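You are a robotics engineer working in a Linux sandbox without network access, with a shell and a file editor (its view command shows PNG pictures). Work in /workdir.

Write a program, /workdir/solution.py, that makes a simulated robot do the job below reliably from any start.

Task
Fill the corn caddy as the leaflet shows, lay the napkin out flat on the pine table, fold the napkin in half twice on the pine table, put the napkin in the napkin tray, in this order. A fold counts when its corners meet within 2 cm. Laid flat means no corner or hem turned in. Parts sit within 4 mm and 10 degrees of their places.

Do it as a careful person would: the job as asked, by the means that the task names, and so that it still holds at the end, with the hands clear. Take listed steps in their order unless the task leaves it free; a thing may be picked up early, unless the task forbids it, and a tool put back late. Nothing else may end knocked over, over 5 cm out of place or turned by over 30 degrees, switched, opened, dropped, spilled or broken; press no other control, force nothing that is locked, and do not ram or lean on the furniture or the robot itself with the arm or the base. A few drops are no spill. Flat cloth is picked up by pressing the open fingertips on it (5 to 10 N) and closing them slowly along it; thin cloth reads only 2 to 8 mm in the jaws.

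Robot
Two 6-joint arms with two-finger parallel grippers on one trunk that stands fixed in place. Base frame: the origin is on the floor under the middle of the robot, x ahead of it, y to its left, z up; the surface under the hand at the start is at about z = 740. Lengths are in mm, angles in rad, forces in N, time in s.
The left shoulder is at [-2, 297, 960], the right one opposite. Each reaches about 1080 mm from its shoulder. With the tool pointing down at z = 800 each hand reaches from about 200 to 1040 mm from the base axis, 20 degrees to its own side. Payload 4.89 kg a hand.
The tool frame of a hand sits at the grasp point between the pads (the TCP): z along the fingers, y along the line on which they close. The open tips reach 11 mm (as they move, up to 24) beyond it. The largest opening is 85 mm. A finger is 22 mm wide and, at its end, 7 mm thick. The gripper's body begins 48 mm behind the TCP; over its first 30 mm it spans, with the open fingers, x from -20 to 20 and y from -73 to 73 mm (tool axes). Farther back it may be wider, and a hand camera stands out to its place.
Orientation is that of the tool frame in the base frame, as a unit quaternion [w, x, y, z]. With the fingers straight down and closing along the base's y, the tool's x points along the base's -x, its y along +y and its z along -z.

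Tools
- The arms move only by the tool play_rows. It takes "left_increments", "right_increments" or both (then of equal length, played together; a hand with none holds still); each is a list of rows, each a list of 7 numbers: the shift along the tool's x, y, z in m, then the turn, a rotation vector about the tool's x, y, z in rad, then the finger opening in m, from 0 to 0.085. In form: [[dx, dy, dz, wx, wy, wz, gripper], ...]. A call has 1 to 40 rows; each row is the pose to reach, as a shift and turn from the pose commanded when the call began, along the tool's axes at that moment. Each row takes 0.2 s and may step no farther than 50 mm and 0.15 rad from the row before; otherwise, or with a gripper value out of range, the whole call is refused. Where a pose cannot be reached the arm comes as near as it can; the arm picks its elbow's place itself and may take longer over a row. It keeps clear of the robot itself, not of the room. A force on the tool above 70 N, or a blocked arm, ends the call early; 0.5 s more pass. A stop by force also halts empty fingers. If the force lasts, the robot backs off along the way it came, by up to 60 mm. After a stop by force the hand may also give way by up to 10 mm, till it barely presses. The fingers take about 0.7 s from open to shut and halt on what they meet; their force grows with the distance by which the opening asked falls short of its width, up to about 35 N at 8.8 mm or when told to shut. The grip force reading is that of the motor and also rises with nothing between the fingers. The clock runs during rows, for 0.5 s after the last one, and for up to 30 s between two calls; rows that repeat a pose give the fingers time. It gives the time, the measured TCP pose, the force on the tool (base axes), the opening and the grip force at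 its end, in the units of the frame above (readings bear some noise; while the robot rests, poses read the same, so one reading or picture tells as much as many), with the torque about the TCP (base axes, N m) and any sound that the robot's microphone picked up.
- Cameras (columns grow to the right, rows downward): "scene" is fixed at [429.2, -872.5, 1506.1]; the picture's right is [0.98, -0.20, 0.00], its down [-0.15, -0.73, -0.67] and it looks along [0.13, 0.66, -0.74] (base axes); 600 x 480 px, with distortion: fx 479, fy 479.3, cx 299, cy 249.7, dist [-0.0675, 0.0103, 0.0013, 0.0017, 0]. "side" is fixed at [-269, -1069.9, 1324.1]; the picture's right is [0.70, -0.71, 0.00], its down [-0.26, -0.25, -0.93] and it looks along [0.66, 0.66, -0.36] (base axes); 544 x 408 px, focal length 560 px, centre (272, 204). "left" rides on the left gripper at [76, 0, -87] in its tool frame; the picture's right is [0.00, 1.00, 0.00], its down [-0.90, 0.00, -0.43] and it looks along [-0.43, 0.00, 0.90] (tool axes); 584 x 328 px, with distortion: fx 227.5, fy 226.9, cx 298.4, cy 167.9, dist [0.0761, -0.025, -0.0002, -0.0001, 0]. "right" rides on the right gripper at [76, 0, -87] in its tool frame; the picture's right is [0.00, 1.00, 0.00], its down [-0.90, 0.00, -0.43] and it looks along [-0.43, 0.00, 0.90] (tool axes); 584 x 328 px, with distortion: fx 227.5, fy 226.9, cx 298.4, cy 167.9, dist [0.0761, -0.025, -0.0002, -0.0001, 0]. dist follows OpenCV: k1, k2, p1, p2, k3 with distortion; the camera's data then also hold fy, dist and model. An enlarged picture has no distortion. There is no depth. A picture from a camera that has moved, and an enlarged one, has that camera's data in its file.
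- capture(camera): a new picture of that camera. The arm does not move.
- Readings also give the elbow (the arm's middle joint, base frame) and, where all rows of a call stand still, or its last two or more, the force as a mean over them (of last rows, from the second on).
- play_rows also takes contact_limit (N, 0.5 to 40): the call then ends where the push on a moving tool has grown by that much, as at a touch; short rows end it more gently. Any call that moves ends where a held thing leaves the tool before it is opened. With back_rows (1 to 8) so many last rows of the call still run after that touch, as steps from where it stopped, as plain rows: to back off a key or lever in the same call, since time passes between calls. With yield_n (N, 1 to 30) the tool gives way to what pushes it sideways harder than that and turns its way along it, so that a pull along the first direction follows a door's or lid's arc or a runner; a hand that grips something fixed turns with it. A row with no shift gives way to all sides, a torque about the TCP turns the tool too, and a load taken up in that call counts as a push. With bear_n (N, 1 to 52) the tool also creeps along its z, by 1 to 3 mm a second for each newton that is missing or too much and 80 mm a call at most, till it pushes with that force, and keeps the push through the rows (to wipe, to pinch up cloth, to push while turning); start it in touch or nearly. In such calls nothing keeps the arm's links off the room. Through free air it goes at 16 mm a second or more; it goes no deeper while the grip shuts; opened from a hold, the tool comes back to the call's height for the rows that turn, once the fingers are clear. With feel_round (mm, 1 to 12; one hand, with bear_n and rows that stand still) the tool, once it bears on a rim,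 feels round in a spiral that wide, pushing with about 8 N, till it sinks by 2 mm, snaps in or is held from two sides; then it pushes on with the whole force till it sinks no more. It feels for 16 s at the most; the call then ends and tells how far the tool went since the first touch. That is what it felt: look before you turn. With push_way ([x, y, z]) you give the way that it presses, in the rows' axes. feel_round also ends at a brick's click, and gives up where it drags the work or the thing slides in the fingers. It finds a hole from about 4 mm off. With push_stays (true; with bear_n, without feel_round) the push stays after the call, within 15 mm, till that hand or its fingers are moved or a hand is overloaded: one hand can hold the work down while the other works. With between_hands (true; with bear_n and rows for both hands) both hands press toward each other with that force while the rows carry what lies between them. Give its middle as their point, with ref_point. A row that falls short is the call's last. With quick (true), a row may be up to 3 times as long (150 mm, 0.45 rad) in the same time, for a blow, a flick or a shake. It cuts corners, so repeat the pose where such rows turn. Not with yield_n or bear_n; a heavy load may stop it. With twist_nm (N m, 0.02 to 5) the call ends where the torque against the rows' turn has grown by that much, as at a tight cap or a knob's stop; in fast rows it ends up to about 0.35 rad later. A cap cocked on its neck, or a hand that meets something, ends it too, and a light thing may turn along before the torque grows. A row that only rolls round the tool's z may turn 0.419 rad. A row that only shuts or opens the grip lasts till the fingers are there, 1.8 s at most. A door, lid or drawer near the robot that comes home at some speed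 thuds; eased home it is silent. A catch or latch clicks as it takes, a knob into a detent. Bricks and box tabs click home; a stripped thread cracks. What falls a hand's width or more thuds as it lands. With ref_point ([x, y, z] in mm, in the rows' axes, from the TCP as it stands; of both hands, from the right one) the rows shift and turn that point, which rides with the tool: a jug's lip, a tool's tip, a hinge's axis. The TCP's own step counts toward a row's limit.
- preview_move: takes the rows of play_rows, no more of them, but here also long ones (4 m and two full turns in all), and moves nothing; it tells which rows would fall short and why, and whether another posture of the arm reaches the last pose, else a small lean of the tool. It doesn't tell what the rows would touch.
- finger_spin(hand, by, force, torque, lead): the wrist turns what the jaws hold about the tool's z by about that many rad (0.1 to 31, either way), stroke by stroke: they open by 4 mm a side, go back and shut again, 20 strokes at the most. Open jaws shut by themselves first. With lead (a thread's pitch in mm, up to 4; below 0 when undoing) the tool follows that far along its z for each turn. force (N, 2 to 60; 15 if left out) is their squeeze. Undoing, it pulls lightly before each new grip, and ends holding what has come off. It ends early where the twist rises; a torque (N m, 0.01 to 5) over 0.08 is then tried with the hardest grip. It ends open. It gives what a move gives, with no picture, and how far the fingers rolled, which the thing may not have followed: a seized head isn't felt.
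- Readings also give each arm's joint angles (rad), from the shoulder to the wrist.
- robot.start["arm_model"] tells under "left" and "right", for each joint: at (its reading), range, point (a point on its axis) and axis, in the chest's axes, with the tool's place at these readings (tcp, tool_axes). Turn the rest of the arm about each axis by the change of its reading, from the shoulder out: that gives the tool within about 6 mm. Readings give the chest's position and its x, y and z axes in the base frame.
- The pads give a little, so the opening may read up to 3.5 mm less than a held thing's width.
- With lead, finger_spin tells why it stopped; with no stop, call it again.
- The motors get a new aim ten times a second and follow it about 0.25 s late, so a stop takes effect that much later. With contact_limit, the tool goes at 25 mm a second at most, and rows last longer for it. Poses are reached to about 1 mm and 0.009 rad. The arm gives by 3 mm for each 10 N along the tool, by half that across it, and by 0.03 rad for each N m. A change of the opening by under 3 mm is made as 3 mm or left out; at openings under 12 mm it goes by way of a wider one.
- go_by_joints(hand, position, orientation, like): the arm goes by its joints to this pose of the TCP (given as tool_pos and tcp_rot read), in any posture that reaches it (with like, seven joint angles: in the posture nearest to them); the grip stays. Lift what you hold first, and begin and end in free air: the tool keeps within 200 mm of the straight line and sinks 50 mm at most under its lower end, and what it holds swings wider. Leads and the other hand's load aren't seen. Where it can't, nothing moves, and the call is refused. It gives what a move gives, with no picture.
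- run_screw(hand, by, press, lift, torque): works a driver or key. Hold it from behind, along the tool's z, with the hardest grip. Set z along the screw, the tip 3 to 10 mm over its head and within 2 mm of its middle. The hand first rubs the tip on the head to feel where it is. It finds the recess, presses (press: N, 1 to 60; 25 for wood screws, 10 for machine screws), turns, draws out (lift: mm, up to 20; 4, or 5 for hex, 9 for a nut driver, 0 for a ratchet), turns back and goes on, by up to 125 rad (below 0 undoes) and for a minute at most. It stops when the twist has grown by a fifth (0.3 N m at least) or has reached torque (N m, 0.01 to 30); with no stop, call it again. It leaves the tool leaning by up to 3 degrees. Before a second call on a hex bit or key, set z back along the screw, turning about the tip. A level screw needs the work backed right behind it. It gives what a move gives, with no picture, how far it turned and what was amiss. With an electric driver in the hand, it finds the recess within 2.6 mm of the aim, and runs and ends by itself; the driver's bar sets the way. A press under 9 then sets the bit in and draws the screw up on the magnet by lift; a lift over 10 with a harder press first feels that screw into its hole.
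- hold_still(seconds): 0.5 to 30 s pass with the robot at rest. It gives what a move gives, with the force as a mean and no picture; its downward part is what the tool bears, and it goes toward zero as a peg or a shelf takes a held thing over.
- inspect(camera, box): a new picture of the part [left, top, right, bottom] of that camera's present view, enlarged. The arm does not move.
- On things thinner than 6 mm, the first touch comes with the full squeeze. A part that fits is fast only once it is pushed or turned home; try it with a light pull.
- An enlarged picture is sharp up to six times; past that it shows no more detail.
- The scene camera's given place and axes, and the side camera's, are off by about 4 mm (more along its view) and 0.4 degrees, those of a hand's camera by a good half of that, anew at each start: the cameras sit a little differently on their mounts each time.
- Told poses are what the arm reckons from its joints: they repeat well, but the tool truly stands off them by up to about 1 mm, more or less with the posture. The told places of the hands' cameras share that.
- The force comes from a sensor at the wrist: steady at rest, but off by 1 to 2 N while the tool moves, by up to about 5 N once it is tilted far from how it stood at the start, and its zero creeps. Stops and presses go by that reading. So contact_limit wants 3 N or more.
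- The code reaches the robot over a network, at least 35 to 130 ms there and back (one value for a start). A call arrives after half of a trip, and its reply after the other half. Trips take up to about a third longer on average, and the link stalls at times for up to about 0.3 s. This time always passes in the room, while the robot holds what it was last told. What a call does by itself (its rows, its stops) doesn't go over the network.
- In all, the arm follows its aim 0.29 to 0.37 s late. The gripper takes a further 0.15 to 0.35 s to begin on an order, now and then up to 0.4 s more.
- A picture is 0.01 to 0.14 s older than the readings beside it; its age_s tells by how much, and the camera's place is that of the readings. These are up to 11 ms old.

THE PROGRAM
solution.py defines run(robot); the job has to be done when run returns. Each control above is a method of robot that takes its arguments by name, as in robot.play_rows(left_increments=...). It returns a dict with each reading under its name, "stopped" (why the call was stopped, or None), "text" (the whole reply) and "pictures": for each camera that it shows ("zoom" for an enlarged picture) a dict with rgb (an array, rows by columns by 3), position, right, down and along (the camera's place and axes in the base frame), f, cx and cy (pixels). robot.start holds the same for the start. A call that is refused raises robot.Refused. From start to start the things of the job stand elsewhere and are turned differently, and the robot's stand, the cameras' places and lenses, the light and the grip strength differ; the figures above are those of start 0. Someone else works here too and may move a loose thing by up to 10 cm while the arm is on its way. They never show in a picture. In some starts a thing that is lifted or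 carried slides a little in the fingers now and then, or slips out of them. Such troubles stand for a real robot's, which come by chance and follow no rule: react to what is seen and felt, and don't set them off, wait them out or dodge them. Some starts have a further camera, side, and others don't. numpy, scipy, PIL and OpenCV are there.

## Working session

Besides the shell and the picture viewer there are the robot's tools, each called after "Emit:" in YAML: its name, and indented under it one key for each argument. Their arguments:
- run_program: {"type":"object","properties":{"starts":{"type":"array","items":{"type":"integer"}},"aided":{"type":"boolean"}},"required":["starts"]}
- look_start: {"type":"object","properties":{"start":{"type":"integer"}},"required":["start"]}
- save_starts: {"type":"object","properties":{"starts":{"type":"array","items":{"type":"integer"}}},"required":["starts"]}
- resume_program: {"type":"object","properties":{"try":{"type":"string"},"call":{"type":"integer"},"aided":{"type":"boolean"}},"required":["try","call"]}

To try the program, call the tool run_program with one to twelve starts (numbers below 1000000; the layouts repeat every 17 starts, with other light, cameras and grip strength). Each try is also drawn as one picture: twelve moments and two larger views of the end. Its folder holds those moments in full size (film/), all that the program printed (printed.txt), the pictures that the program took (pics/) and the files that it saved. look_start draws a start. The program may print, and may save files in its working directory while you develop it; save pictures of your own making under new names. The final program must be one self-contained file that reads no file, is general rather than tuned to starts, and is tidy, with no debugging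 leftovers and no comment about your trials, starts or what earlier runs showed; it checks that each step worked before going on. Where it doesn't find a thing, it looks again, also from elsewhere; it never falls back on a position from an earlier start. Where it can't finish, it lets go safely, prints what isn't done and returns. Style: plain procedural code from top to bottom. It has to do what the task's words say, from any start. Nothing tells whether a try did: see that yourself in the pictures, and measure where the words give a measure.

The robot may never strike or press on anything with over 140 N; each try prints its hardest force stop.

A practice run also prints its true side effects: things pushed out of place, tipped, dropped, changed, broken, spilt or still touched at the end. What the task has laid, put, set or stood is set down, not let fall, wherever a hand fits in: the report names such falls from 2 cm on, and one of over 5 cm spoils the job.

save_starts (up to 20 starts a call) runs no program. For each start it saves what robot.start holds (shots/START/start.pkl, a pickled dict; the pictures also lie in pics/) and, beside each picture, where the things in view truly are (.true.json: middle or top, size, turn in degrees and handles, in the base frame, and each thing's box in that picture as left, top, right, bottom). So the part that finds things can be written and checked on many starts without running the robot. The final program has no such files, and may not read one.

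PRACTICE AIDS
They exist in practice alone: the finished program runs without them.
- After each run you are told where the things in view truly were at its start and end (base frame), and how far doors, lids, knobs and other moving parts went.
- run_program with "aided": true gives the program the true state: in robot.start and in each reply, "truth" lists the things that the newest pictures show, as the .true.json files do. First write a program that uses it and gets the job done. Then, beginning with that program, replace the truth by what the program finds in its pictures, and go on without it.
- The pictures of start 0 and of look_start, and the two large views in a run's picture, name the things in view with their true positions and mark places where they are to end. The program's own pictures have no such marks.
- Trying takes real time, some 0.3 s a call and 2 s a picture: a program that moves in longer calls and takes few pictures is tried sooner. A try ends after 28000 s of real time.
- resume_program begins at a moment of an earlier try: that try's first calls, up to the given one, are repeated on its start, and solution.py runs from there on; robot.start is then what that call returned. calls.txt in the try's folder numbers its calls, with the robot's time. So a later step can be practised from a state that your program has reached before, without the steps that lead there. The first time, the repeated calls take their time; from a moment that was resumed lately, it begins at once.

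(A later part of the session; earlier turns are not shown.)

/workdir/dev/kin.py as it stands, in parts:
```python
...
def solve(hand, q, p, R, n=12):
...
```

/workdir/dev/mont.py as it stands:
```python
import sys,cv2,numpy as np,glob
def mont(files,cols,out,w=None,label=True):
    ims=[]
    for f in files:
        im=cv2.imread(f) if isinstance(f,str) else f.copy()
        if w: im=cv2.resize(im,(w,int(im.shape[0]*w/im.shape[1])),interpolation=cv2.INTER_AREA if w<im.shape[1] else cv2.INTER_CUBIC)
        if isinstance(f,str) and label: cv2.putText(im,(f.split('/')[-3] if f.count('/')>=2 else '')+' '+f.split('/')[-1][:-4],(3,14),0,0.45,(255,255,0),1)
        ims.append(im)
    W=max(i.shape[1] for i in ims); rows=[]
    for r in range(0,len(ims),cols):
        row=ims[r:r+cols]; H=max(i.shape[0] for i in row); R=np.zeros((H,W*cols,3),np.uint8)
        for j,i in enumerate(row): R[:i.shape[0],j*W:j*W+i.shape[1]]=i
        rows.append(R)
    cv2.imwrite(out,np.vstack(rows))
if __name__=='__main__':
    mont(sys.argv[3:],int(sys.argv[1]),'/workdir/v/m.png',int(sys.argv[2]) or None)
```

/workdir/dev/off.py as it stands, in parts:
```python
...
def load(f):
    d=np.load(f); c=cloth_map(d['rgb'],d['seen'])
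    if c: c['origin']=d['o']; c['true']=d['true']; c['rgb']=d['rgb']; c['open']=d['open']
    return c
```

View /workdir/v/m.png

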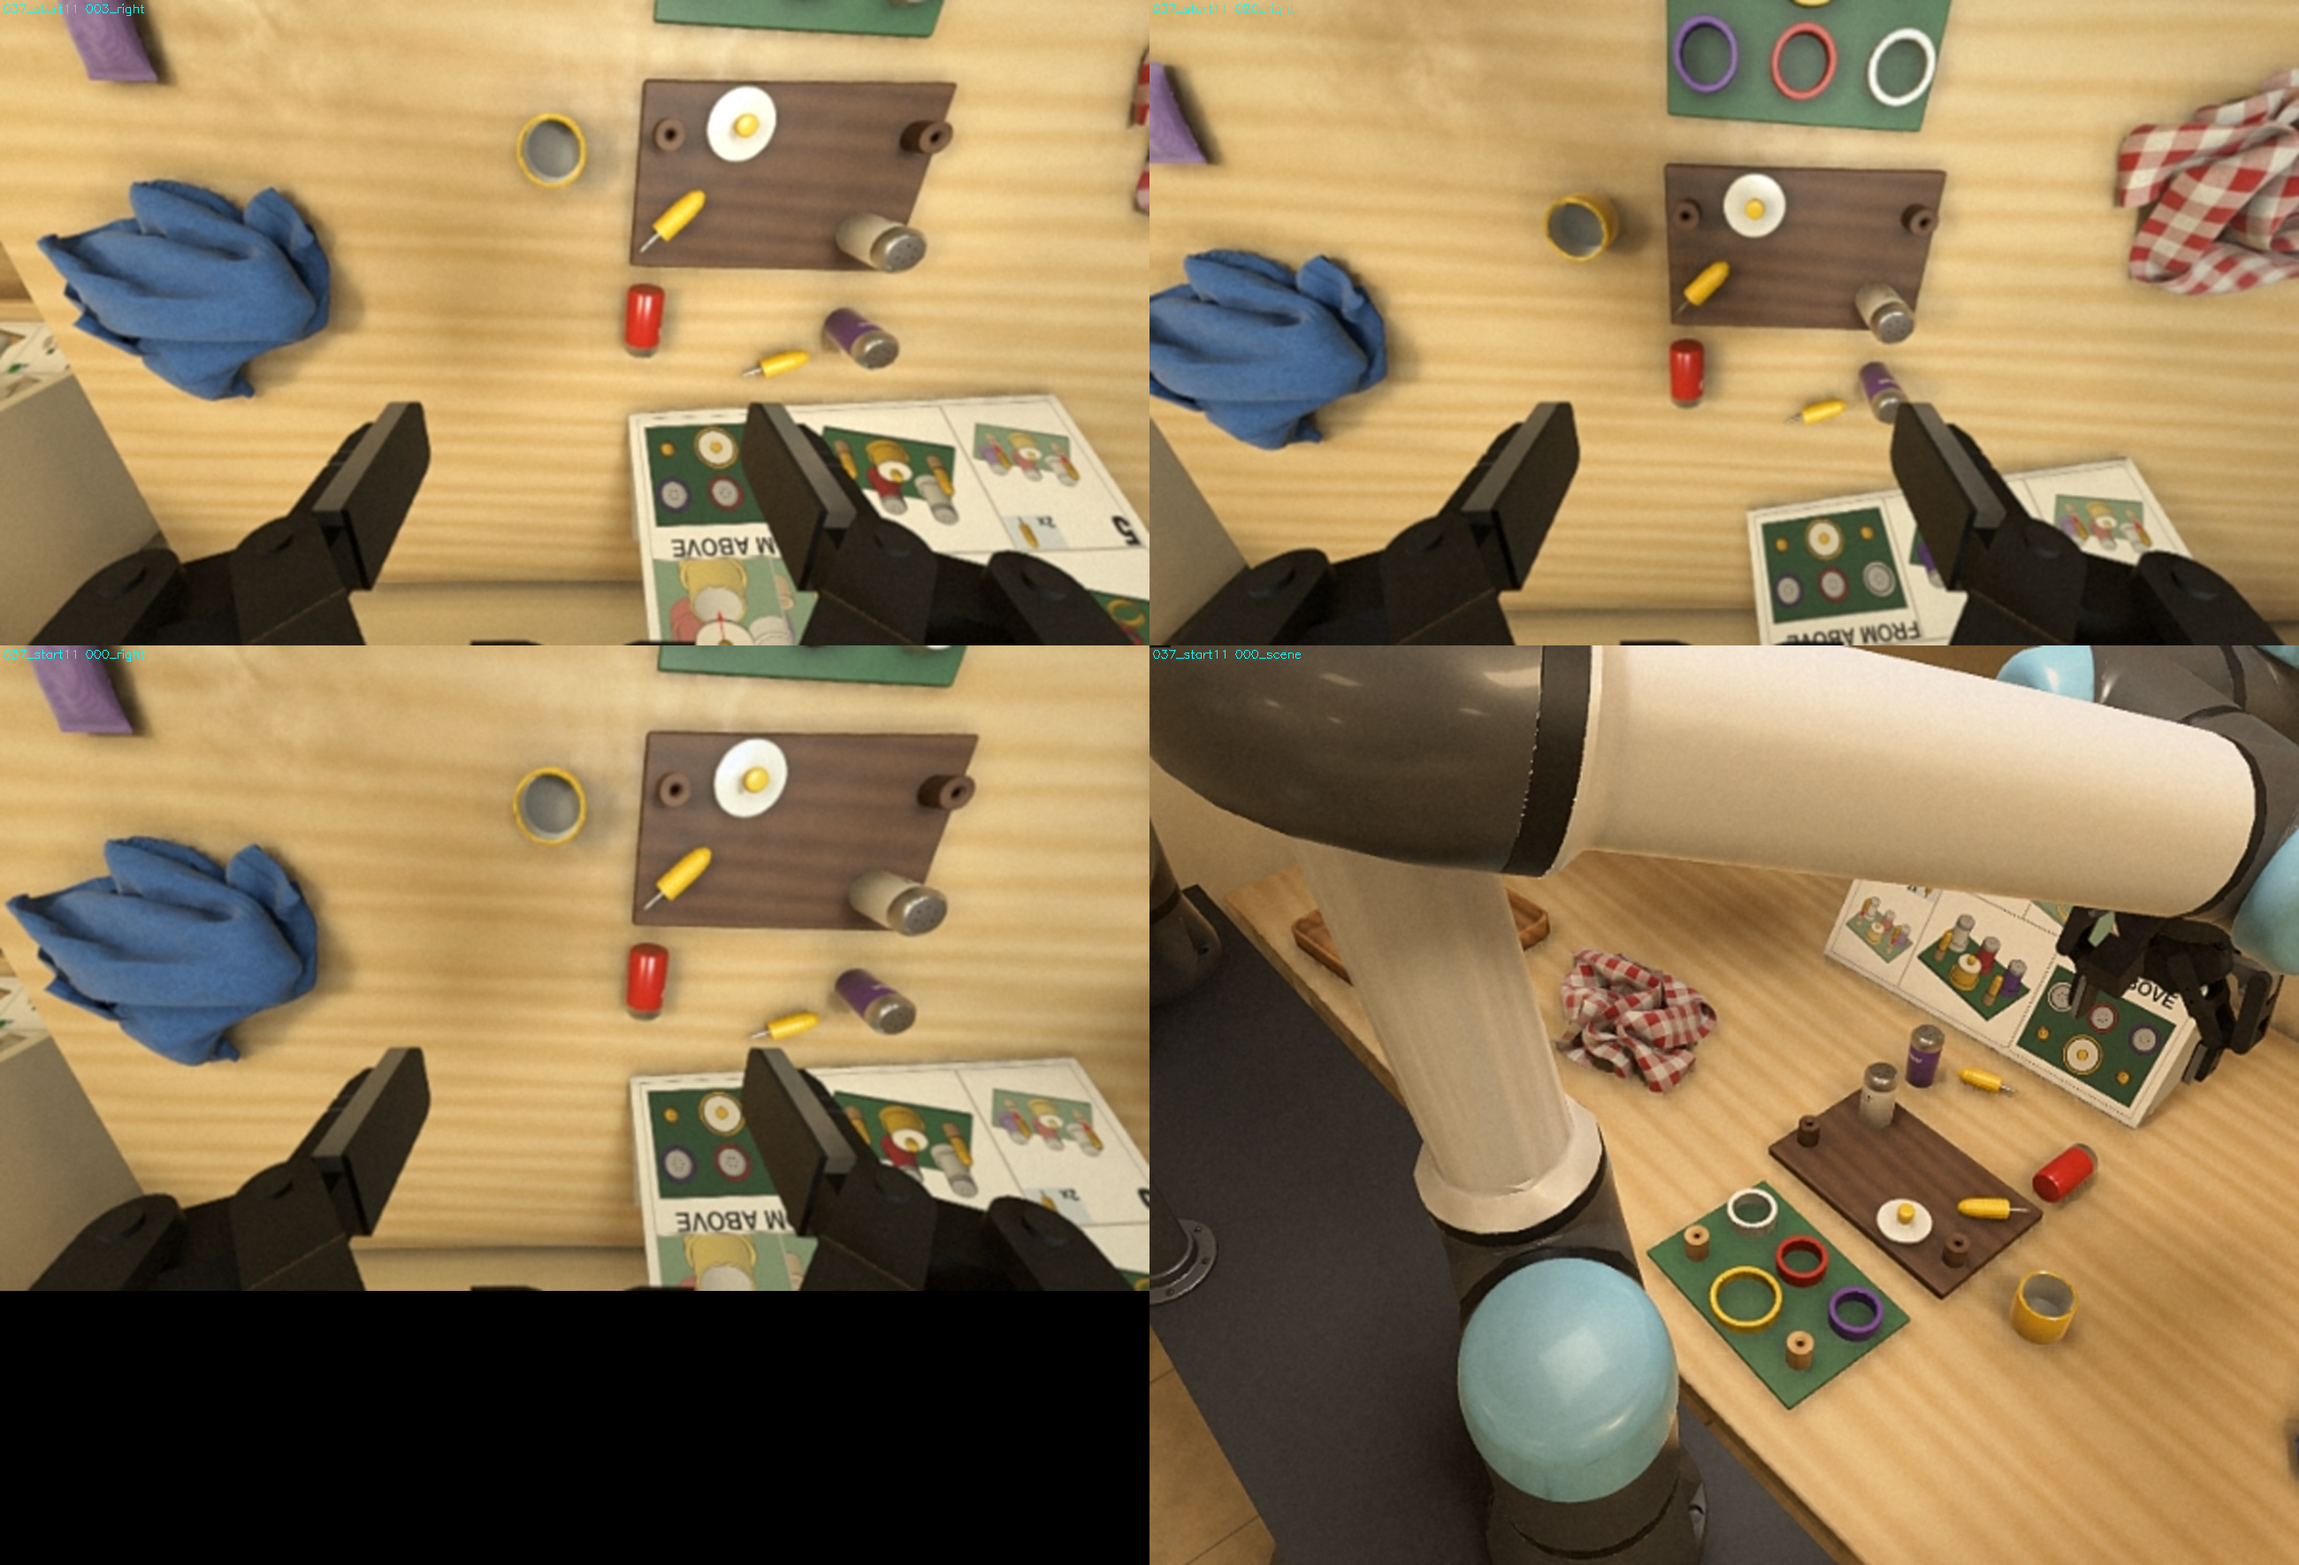

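```bash
cd /workdir
for s in 2 6 12 0 10; do echo "== $s"; sed -n '/FOLD1/,$p' runs/037_start$s/log.txt | head -24 | cut -c1-200; done
```

```text
== 2
186.5 FOLD1
198.5 pinch 42 12 [[403,-94,765],[724,-92,765]] [2.8, 2.4]
201.7 hang [[407,84,935],[731,85,934]] [2.0, 2.4] [[177,2,5],[-167,7,9],[-177,3,10],[172,2,5]] 632
211.4 VIEW 9=0.50   H [[-5,1,0],[1,-1,-1]] real 661
211.4 misfit [ 7.  0. -0.  0.]
220.4 VIEW 10=0.50   H [[-6,0,0],[2,-1,0]] real 681
220.4 misfit [ 8.  0. -0.  0.]
229.8 VIEW 11=0.50   H [[-4,0,1],[1,-1,0]] real 712
229.8 misfit [ 5.  0.  0. -2.]
229.8 FOLD2
240.9 F [[572,19,762],[580,-127,766]] [50.8, 4.1]
245.3 slid [[577,-77,766],[586,-224,765]] [2.4, 4.1] [[144,110,1],[-157,88,1],[-156,89,1],[140,108,2]] 790
248.5 hang [[735,-3,927],[734,-149,927]] [2.4, 4.1] [[7,89,1],[-10,83,1],[-7,93,5],[10,91,10]] 818
256.5 VIEW 12=0.25   Q12 [[5,0,1],[3,-3,1],[-6,4,1],[-2,0,5]] real 879
256.5 gap [ 9.  0.  4.  1.  8. 13.]
256.5 TRAY
260.2 tray [517. 230.] met 0.50 [3.  0.7] lane [584. -88.] width 386
266.5 shoved [[427,-4,766],[427,-141,765]] [3.6, 6.9] [[152,88,1],[150,86,1],[141,92,1],[145,88,5]] 921
270.9 thang [[670,289,918],[662,152,918]] [3.2, 2.8] [[19,79,1],[-2,80,4],[-14,83,1],[25,88,19]] 949
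273.8 in [[450,302,779],[440,167,781]] [3.2, 2.8] [[168,59,10],[167,60,7],[165,62,7],[150,71,10]] 968
278.9 VIEW 13=0.26   Q21 [[5,-4,9],[5,-3,7],[3,-1,7],[-12,8,10]] real 986
278.9 gap [23. -2.  2.  8. 23. 25.]
278.9 RESULT None
== 6
387.2 FOLD1
400.3 pinch 42 12 [[408,-25,765],[726,-40,764]] [4.1, 2.4]
403.4 hang [[408,129,935],[731,130,933]] [2.0, 2.4] [[-181,4,8],[169,-2,11],[171,-1,5],[-172,0,11]] 1839
412.4 VIEW 20=0.50   H [[-5,1,-1],[2,-5,-8]] real 1957
412.4 misfit [-0. -4.  0.  0.]
412.4 FOLD2
424.1 F [[569,55,763],[569,-90,765]] [48.4, 4.1]
428.2 slid [[570,-35,766],[571,-181,765]] [3.2, 4.1] [[-151,97,10],[148,94,3],[152,99,3],[-150,95,1]] 2194
431.5 hang [[734,40,928],[734,-104,926]] [3.2, 4.1] [[-10,86,2],[24,82,8],[19,89,3],[1,84,2]] 2262
439.8 VIEW 21=0.25   Q11 [[-3,3,1],[-2,-4,7],[5,2,9],[1,-2,6]] real 2371
439.8 gap [ 6.  2.  4.  1.  6. 14.]
439.8 TRAY
444.2 tray [507. 289.] met 0.59 [-0.4 -0.4] lane [584. -42.] width 395
449.6 shoved [[426,43,766],[429,-99,765]] [5.2, 3.2] [[143,96,1],[144,89,7],[150,96,8],[147,91,6]] 2465
454.3 thang [[643,380,920],[664,241,916]] [2.4, 2.8] [[-22,83,1],[2,98,26],[11,93,4],[-10,84,3]] 2556
457.0 in [[424,347,780],[445,208,780]] [2.4, 2.8] [[147,108,7],[128,110,7],[145,109,16],[145,105,15]] 2613
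461.8 VIEW 22=0.25   Q19 [[5,0,7],[-13,2,7],[4,1,16],[3,-3,15]] real 2655
461.8 gap [ 8.  0.  4. 12. 20. 20.]
461.8 RESULT None
== 12
469.0 FOLD1
480.8 pinch 42 12 [[379,-28,766],[696,-84,766]] [4.7, 2.5]
483.9 hang [[407,84,935],[731,83,934]] [2.2, 2.5] [[-174,-3,7],[166,-7,5],[171,-4,6],[-175,-4,6]] 1844
493.3 VIEW 28=0.50   H [[-2,2,4],[1,1,0]] real 1968
493.3 misfit [ 0. -4.  0. -2.]
493.3 FOLD2
502.1 F [[564,18,763],[570,-127,766]] [52.6, 2.2]
506.4 slid [[569,-79,766],[574,-225,766]] [4.3, 2.2] [[-152,87,2],[140,106,5],[142,105,2],[-153,90,1]] 2134
509.7 hang [[735,-3,926],[734,-150,927]] [4.0, 2.2] [[-12,81,1],[2,91,9],[7,90,3],[0,83,1]] 2189
517.4 VIEW 29=0.25   Q17 [[-1,-5,1],[-5,7,6],[2,4,6],[5,-6,1]] real 2275
519.2 VIEW 30=0.26   Q17 [[-1,-5,1],[-5,7,6],[2,4,6],[5,-6,1]] real 2281
519.2 RESULT the napkin is not laid flat, folded or put in its tray
== 0
132.8 FOLD1
146.5 pinch 42 12 [[384,-36,765],[706,-30,765]] [2.4, 2.0]
149.7 hang [[406,136,936],[732,136,932]] [2.4, 2.0] [[176,2,5],[-174,-10,8],[-175,-8,11],[172,1,5]] 469
157.8 VIEW 8=0.50   H [[-5,-2,0],[1,2,0]] real 497
157.8 misfit [ 5. -0. -0. -2.]
157.8 FOLD2
165.5 F [[569,63,763],[570,-84,765]] [48.9, 2.4]
169.7 slid [[571,-26,766],[571,-175,766]] [4.1, 2.4] [[158,95,5],[-151,99,1],[-150,96,2],[153,93,5]] 551
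173.2 hang [[735,49,926],[734,-99,928]] [2.0, 2.4] [[-15,19,4],[-93,9,1],[-16,80,4],[26,85,4]] 574
181.1 VIEW 9=0.28    real 606
181.1 gap [-1.  2. 10. 36. 45. 48.]
182.8 VIEW 10=0.29    real 608
182.8 PASS (array([-1., -0.]), False, True)
194.9 pinch 44 9 [[547,34,766],[553,-110,766]] [4.1, 3.6]
202.4 stopped play_rows stopped in row 3 (left hand): the force on the tool changed by as much as was asked; the c
211.8 VIEW 11=0.27    real 763
211.8 PASS (array([ 0.7, -0.7]), False, True)
225.0 pinch 44 9 [[720,95,766],[591,-29,766]] [5.2, 6.0]
229.4 stopped play_rows stopped in row 1 (left hand): the force on the tool changed by as much as was asked; the c
238.6 VIEW 12=0.33    real 931
238.6 PASS (array([1. , 0.1]), False, True)
251.2 pinch 44 9 [[443,62,766],[467,-126,766]] [6.9, 3.2]
255.6 stopped play_rows stopped in row 1 (left hand): the force on the tool changed by as much as was asked; the c
264.9 VIEW 13=0.42    real 1038
== 10
306.1 FOLD1
319.4 pinch 42 12 [[287,-86,765],[605,-94,765]] [4.7, 3.7]
322.6 hang [[307,67,935],[629,68,934]] [1.9, 1.9] [[174,-12,7],[-173,-3,7],[-174,0,7],[173,1,15]] 1020
330.5 VIEW 18=0.50   H [[-3,1,1],[2,0,0]] real 1047
330.5 misfit [ 6.  0. -0.  0.]
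330.5 FOLD2
343.1 F [[463,16,763],[468,-133,765]] [48.7, 3.1]
347.3 slid [[468,-74,766],[473,-224,765]] [1.9, 3.1] [[148,103,1],[-152,95,1],[-150,92,2],[145,97,2]] 1116
350.5 hang [[633,-18,927],[633,-167,927]] [1.9, 1.9] [[-75,-7,1],[-82,-75,1],[-21,86,3],[6,73,6]] 1136
357.8 VIEW 19=0.28   H [[53,15,1],[1,21,0]] real 1199
359.5 VIEW 20=0.28   H [[53,15,1],[1,21,0]] real 1203
359.5 PASS (array([-1. , -0.2]), False, True)
371.0 pinch 44 9 [[460,-31,766],[492,-168,769]] [7.8, 3.1]
375.0 stopped play_rows stopped in row 1 (left hand): the force on the tool changed by as much as was asked; the c
384.6 VIEW 21=0.28    real 1463
384.6 PASS (array([-1., -0.]), False, True)
396.6 pinch 44 9 [[603,-32,766],[612,-176,768]] [6.5, 5.6]
401.5 stopped play_rows stopped in row 1 (left hand): the force on the tool changed by as much as was asked; the c
411.7 VIEW 22=0.30   H [[60,35,0],[5,11,1]] real 1880
411.7 RESULT the napkin is not laid flat, folded or put in its tray
```

```bash
cd /workdir; python3 dev/mont.py 5 460 runs/037_start2/p0[1-6]*.jpg runs/037_start6/p0[1-6]*.jpg runs/037_start12/p0[1-3]*.jpg; ls runs/037_start{2,6,12,0,10}/p0*
```

```text
runs/037_start0/p01_hang.jpg
runs/037_start0/p02_slid.jpg
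runs/037_start0/p03_hang.jpg
runs/037_start10/p01_hang.jpg
runs/037_start10/p02_slid.jpg
runs/037_start10/p03_hang.jpg
runs/037_start12/p01_hang.jpg
runs/037_start12/p02_slid.jpg
runs/037_start12/p03_hang.jpg
runs/037_start2/p01_hang.jpg
runs/037_start2/p02_slid.jpg
runs/037_start2/p03_hang.jpg
runs/037_start2/p04_shoved.jpg
runs/037_start2/p05_thang.jpg
runs/037_start2/p06_in.jpg
runs/037_start6/p01_hang.jpg
runs/037_start6/p02_slid.jpg
runs/037_start6/p03_hang.jpg
runs/037_start6/p04_shoved.jpg
runs/037_start6/p05_thang.jpg
runs/037_start6/p06_in.jpg
```

View /workdir/v/m.png

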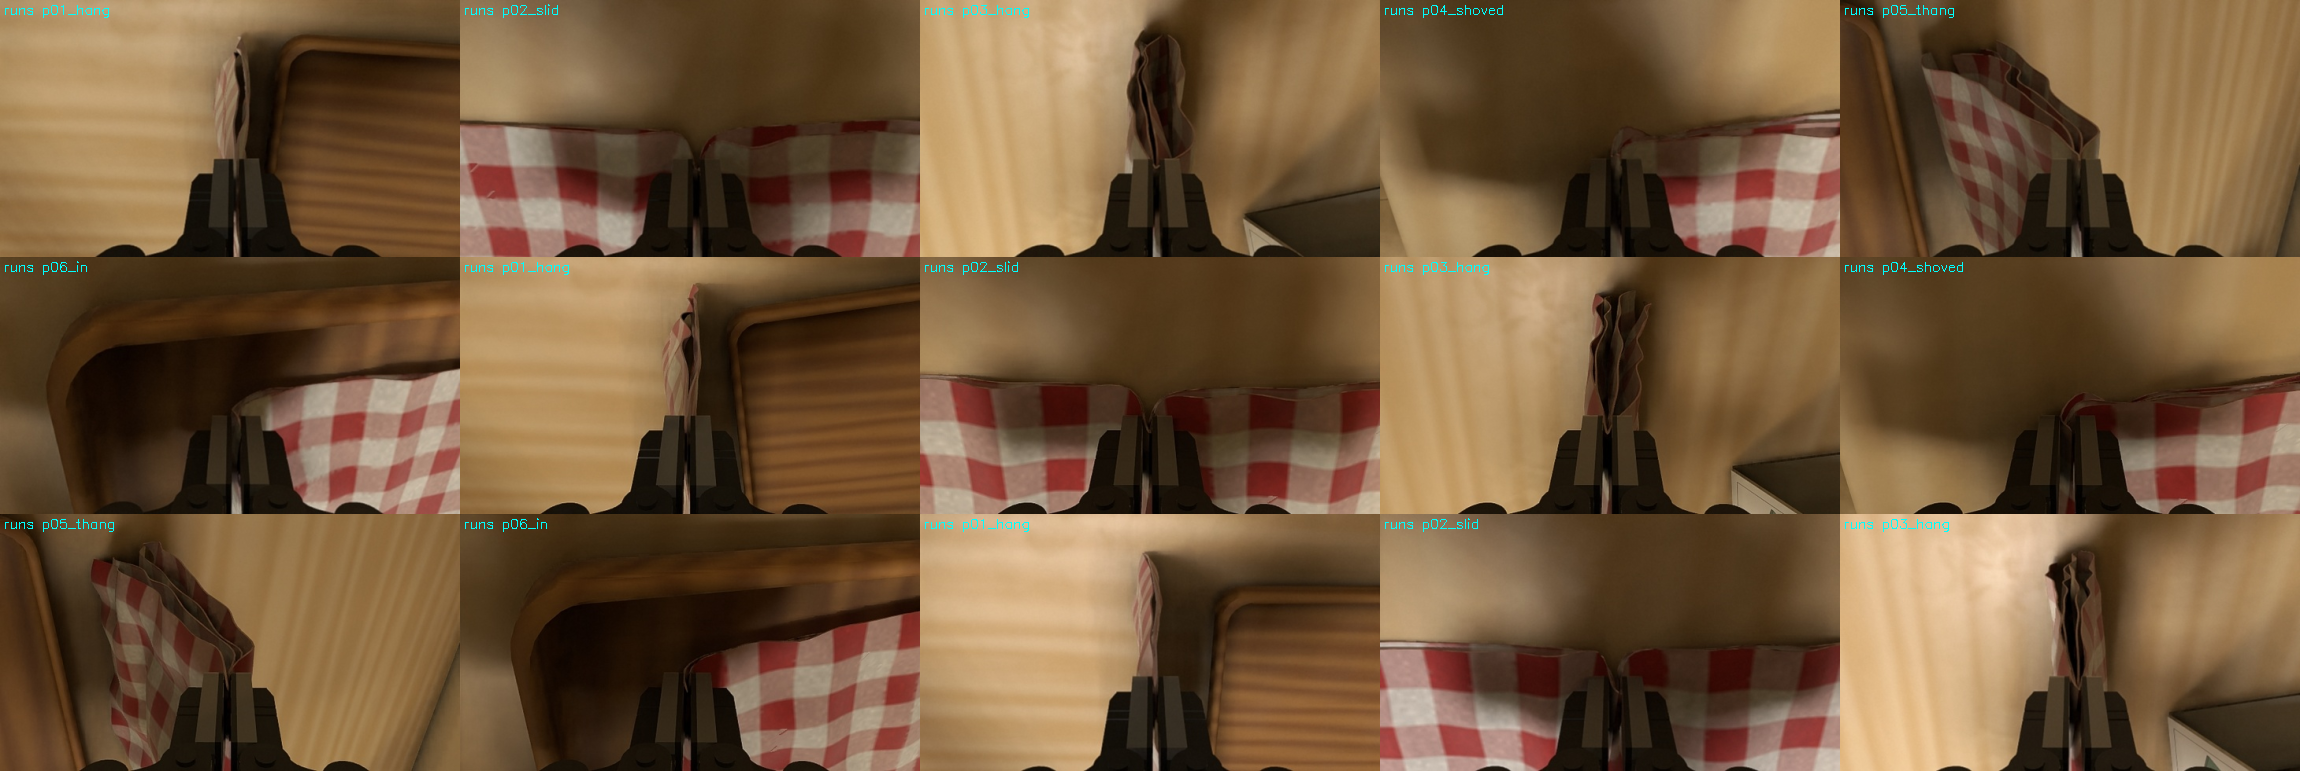

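```bash
cd /workdir; python3 - <<'E'
import json,glob,pickle
for s in range(17):
    t=json.load(open(glob.glob(f'shots/{s}/pics/*scene*.true.json')[0]))
    t=t if isinstance(t,list) else t.get('things',t)
    tb=[x for x in t if 'table' in x['name']]
    print(s,[(x['name'],x.get('top'),x.get('size')) for x in tb], len(glob.glob(f'shots/{s}/pics/*side.png')))
d=pickle.load(open('shots/11/start.pkl','rb'))
print(d['arm_model']['left'] if 'left' in d['arm_model'] else d['arm_model'])
E
python3 dev/mont.py 3 700 shots/11/pics/*scene.png shots/11/pics/*side.png shots/0/pics/*scene.png shots/0/pics/*side.png shots/10/pics/*scene.png shots/10/pics/*side.png
```

```text
0 [('pine table', [748.0, -240.0, 740.0], [1590.0, 790.0])] 1
1 [('pine table', [798.0, -190.0, 740.0], [1590.0, 790.0])] 1
2 [('pine table', [748.0, -290.0, 740.0], [1590.0, 790.0])] 1
3 [('pine table', [748.0, -290.0, 740.0], [1590.0, 790.0])] 1
4 [('pine table', [798.0, -190.0, 740.0], [1590.0, 790.0])] 1
5 [('pine table', [798.0, -190.0, 740.0], [1590.0, 790.0])] 1
6 [('pine table', [748.0, -240.0, 740.0], [1590.0, 790.0])] 1
7 [('pine table', [798.0, -240.0, 740.0], [1590.0, 790.0])] 1
8 [('pine table', [748.0, -290.0, 740.0], [1590.0, 790.0])] 1
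9 [('pine table', [698.0, -240.0, 740.0], [1590.0, 790.0])] 1
10 [('pine table', [648.0, -290.0, 740.0], [1590.0, 790.0])] 1
11 [('pine table', [598.0, -190.0, 740.0], [1590.0, 790.0])] 1
12 [('pine table', [748.0, -290.0, 740.0], [1590.0, 790.0])] 1
13 [('pine table', [648.0, -290.0, 740.0], [1590.0, 790.0])] 1
14 [('pine table', [648.0, -190.0, 740.0], [1590.0, 790.0])] 1
15 [('pine table', [748.0, -240.0, 740.0], [1590.0, 790.0])] 1
16 [('pine table', [698.0, -290.0, 740.0], [1590.0, 790.0])] 1
{'at': [0.48712, 0.35744, 0.0, 1.34547, 1.70257, 1.57184, 0.48607], 'range': [[-2.96706, 2.96706], [-1.65806, 1.95477], [0.0, 0.0], [0.03491, 2.86234], [-1.15192, 4.76475], [-2.96706, 2.96706], [-3.05433, 3.05433]], 'point': [[60.0, 420.0, 0.0], [-4.6, 298.0, 0.0], [-4.6, 298.0, 0.0], [188.1, 344.2, 398.1], [531.5, 162.3, 346.5], [472.1, 50.1, 346.5], [560.5, 3.4, 246.4]], 'axis': [[0.0, 0.0, -1.0], [0.4681, 0.8837, 0.0], [0.0, 0.0, 0.0], [0.4681, 0.8837, 0.0], [-0.4681, -0.8837, 0.0], [0.8837, -0.4681, -0.0005], [-0.0001, -0.0012, 1.0]], 'slides': [False, False, False, False, False, False, False], 'tcp': [560.5, 3.6, 104.4], 'tool_axes': [[-1.0, 0.0011, -0.0001], [0.0011, 1.0, 0.0012], [0.0001, 0.0012, -1.0]]}
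```

View /workdir/v/m.png

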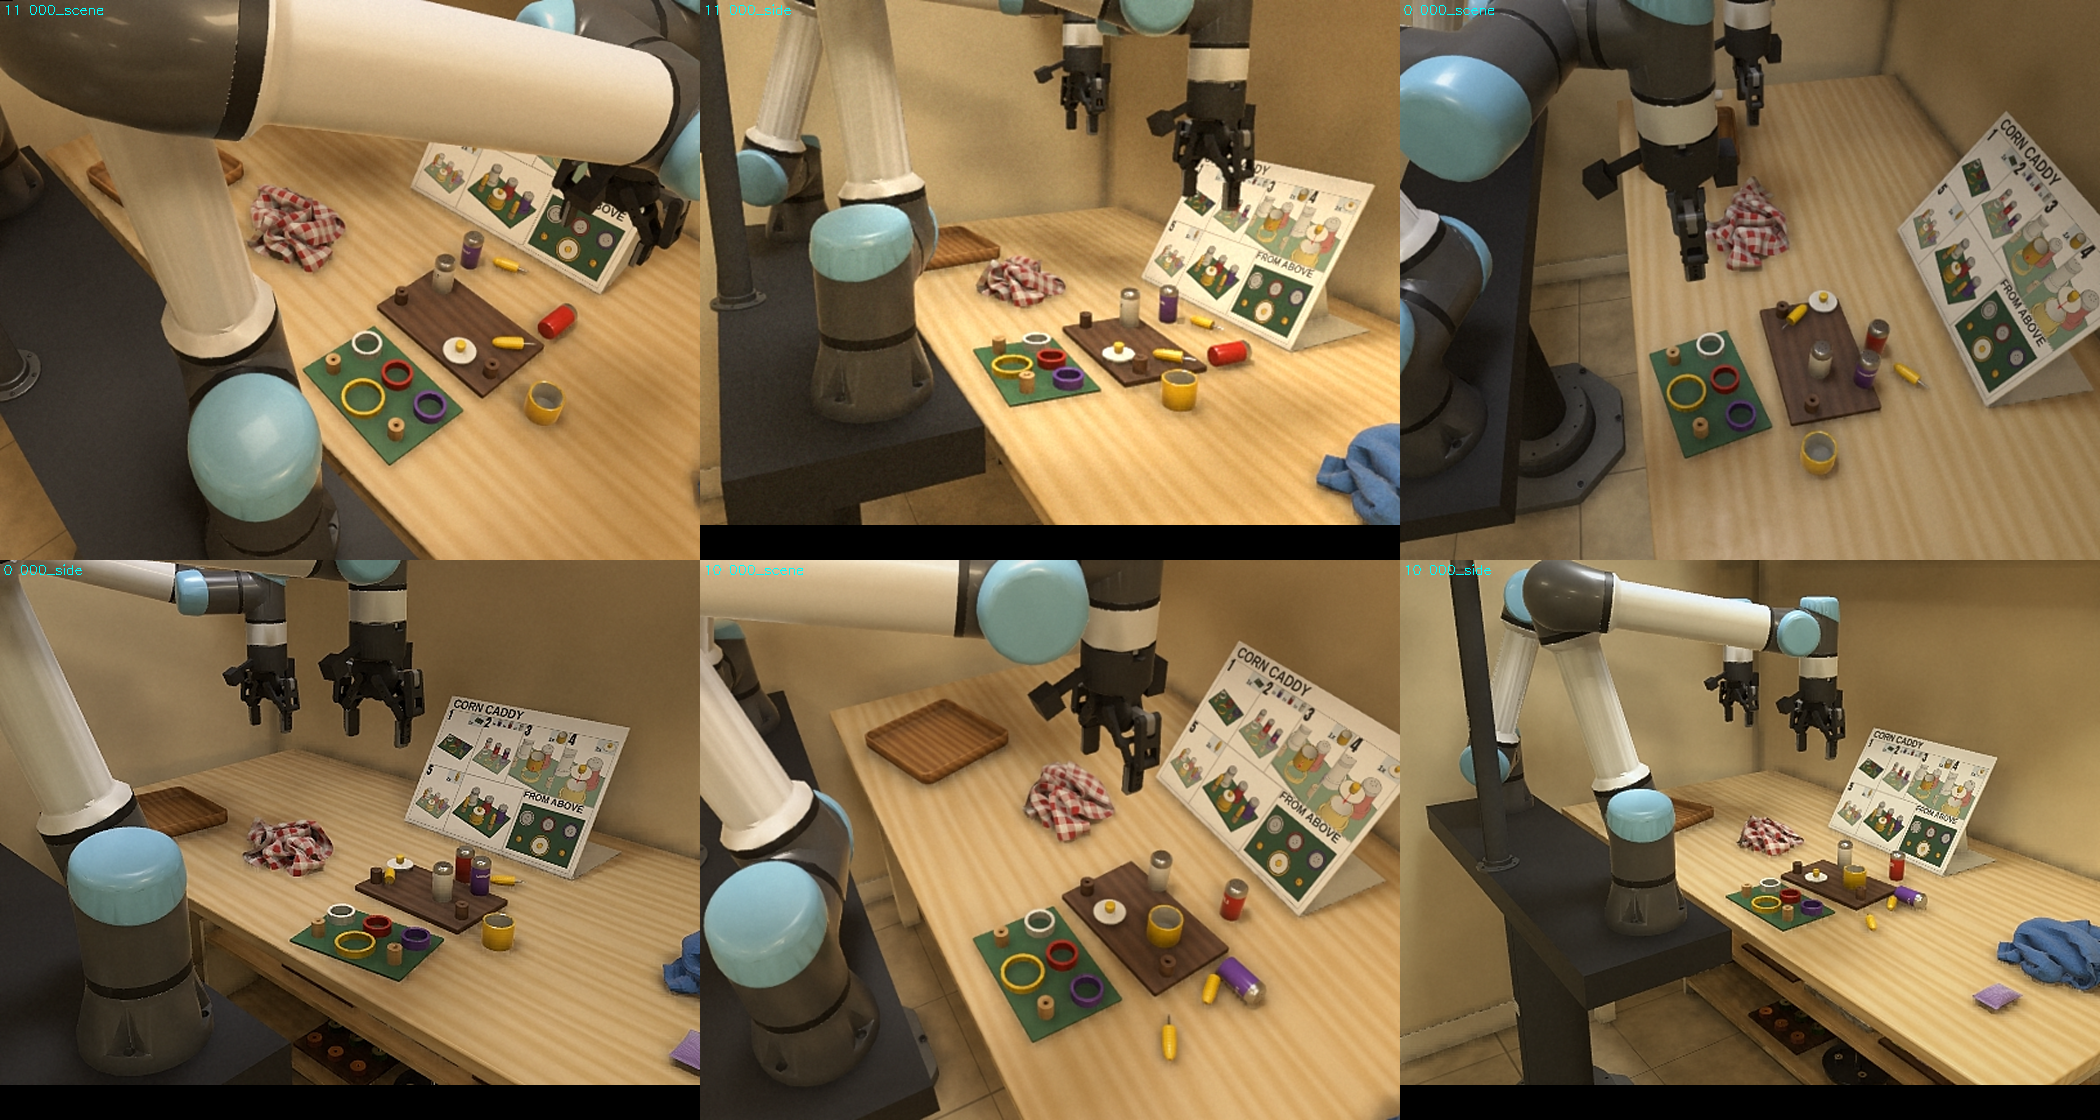

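```bash
cd /workdir; python3 - <<'E'
import json,glob,numpy as np
def ray(s,cam,u,v):
    d=json.load(open(glob.glob(f'shots/{s}/pics/*{cam}.json')[0]))
    r=np.array(d['right'])*(u-d['cx'])/d['f']+np.array(d['down'])*(v-d['cy'])/d['f']+np.array(d['along'])
    return np.array(d['position']),r/np.linalg.norm(r)
def tri(rs):
    A=sum(np.eye(3)-np.outer(r,r) for p,r in rs); b=sum((np.eye(3)-np.outer(r,r))@p for p,r in rs); return np.linalg.solve(A,b)
k=544/700
print(tri([ray(11,'side',284*k,429*k),ray(10,'side',330*k,375*k)]))
print(tri([ray(11,'side',285*k,473*k),ray(10,'side',332*k,405*k)]))
print(tri([ray(11,'side',23*k,482*k),ray(10,'side',183*k,417*k)]))
print('mast',tri([ray(11,'side',37*k,298*k),ray(10,'side',97*k,302*k)]))
E
cat dev/kin.py
```

```text
[ 151.93358731 -565.09208287  801.60736648]
[ 149.144108   -573.76238558  747.73142219]
[-122.98485659 -562.54522037  807.03219849]
mast [-96.13840098 -31.15608597 821.79780546]
def arm_pose(hand, q):
    m = S['model'][hand]
    R, t, pts, axes = np.eye(3), np.zeros(3), [], []
    for i in (0, 1, 3, 4, 5, 6):
        a = np.array(m['axis'][i]); a = a / np.linalg.norm(a); p = np.array(m['point'][i])
        pts.append(R @ p + t); axes.append(R @ a)
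        Ri = cv2.Rodrigues(a * (q[i] - m['at'][i]))[0]
        t = t + R @ (p - Ri @ p); R = R @ Ri
    c = S['chest']
    return R @ np.array(m['tcp']) + t + c, R @ np.array(m['tool_axes']).T, np.array(pts) + c, np.array(axes)
def solve(hand, q, p, R, n=12):
    q = np.array(q, float)
    for _ in range(n):
        pc, Rc, pts, axes = arm_pose(hand, q)
        e = np.r_[(p - pc) / 300, cv2.Rodrigues(R @ Rc.T)[0].ravel()]
        if np.abs(e).max() < 2e-3: return q, True
        J = np.vstack([np.cross(axes, pc - pts).T / 300, axes.T])
        dq = J.T @ np.linalg.solve(J @ J.T + 1e-4 * np.eye(6), e)
        q[[0, 1, 3, 4, 5, 6]] += dq * min(1, 0.4 / np.abs(dq).max())
    return q, False
def follow(hand, q, way):
    p0, R0, _, _ = arm_pose(hand, q); out=[]
    for p, R in way:
        p=np.array(p,float)
        w = Rot.from_matrix(R0.T @ R).as_rotvec(); n = max(1, int(np.linalg.norm(w) / .15), int(np.linalg.norm(p - p0) / 50)); ok=True; mx=0
        for i in range(1, n + 1):
            q2, o = solve(hand, q, p0 + (p - p0) * i / n, R0 @ Rot.from_rotvec(w * i / n).as_matrix()); ok&=o; mx=max(mx,np.abs(q2-q).max()); q=q2
        out.append((q.copy(),ok,mx)); p0,R0=p,R
    return out
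```

```bash
cd /workdir
python3 - <<'E'
import json,glob,numpy as np
t=json.load(open(glob.glob('shots/0/pics/*scene*.true.json')[0]))
t=t if isinstance(t,list) else t.get('things',t)
for x in t:
    if 'napkin' in x['name'] or 'table' in x['name']: print(x)
for s,ks in ((2,(9,10,11)),(7,range(1,30))):
  for k in ks:
    try: d=np.load(f'runs/037_start{s}/map{k:02d}.npz')
    except: continue
    if .45<d['open']<.56: print(s,k,d['true'].round().astype(int).tolist())
E
grep -h RESULT runs/023_start*/log.txt; grep -n "FOLD1" -B3 runs/037_start0/log.txt; grep -n " 13[0-3]\.[0-9] s" runs/037_start0/calls.txt
```

```text
{'name': 'napkin', 'centre': [598.0, -34.0, 761.0], 'corners': [[533.0, -131.0, 741.0], [658.0, -109.0, 745.0], [651.0, 100.0, 746.0], [576.0, 65.0, 741.0]], 'top_z': 803.0, 'own_corners': [[598.0, -128.0, 741.0], [509.0, -51.0, 741.0], [674.0, 66.0, 742.0], [656.0, -24.0, 777.0]], 'lies_open': 0.22, 'box': [262, 151, 333, 232]}
{'name': 'pine table', 'top': [748.0, -240.0, 740.0], 'size': [1590.0, 790.0], 'yaw': 90.0}
{'name': 'napkin tray', 'top': [516.0, 309.0, 746.0], 'size': [223.0, 223.0], 'yaw': -96.0}
{'name': 'napkin tray', 'centre': [516.0, 309.0, 755.0], 'size': [235.0, 235.0, 30.0], 'yaw': -96.0, 'tilt': 0, 'foot_top_z': [740.0, 770.0], 'box': [204, 91, 292, 148]}
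2 9 [[741, 41, 741], [387, 23, 742], [386, 24, 743], [736, 42, 741]]
2 10 [[746, 43, 741], [391, 24, 741], [389, 25, 741], [740, 43, 741]]
2 11 [[751, 44, 741], [395, 25, 741], [394, 26, 741], [747, 44, 742]]
7 10 [[801, 59, 741], [799, 39, 741], [453, 55, 741], [445, 63, 741]]
7 11 [[801, 59, 741], [799, 39, 741], [453, 55, 741], [445, 63, 741]]
364.3 RESULT True edge 399.4510037037816 real 697
327.2 RESULT True edge 248.9217513592173 real 628
895.8 RESULT False edge 200.37934560068362 real 2477
909.9 RESULT False edge 248.65810551994235 real 2438
338.2 RESULT True edge 248.23365077843096 real 685
380.7 RESULT False edge 350.46628967606705 real 751
371.6 RESULT True edge 299.50586013248727 real 738
298.3 RESULT True edge 350.16071640629673 real 577
325.1 RESULT True edge 399.0189626451889 real 652
305.8 RESULT True edge 398.1353240216664 real 586
416.5 RESULT True edge 398.84943000485794 real 795
344.0 RESULT True edge 297.4840939907376 real 674
18-116.9 VIEW 6=0.99 (1.00) f2/2 z [1,6,1,1] real 394
19-116.9 SMOOTH
20-132.8 VIEW 7=0.99 (0.99) f2/2 z [1,6,1,1] real 424
21:132.8 FOLD1
68:68 131.0 s play_rows
69:69 132.8 s play_rows
70:70 132.8 s inspect
```

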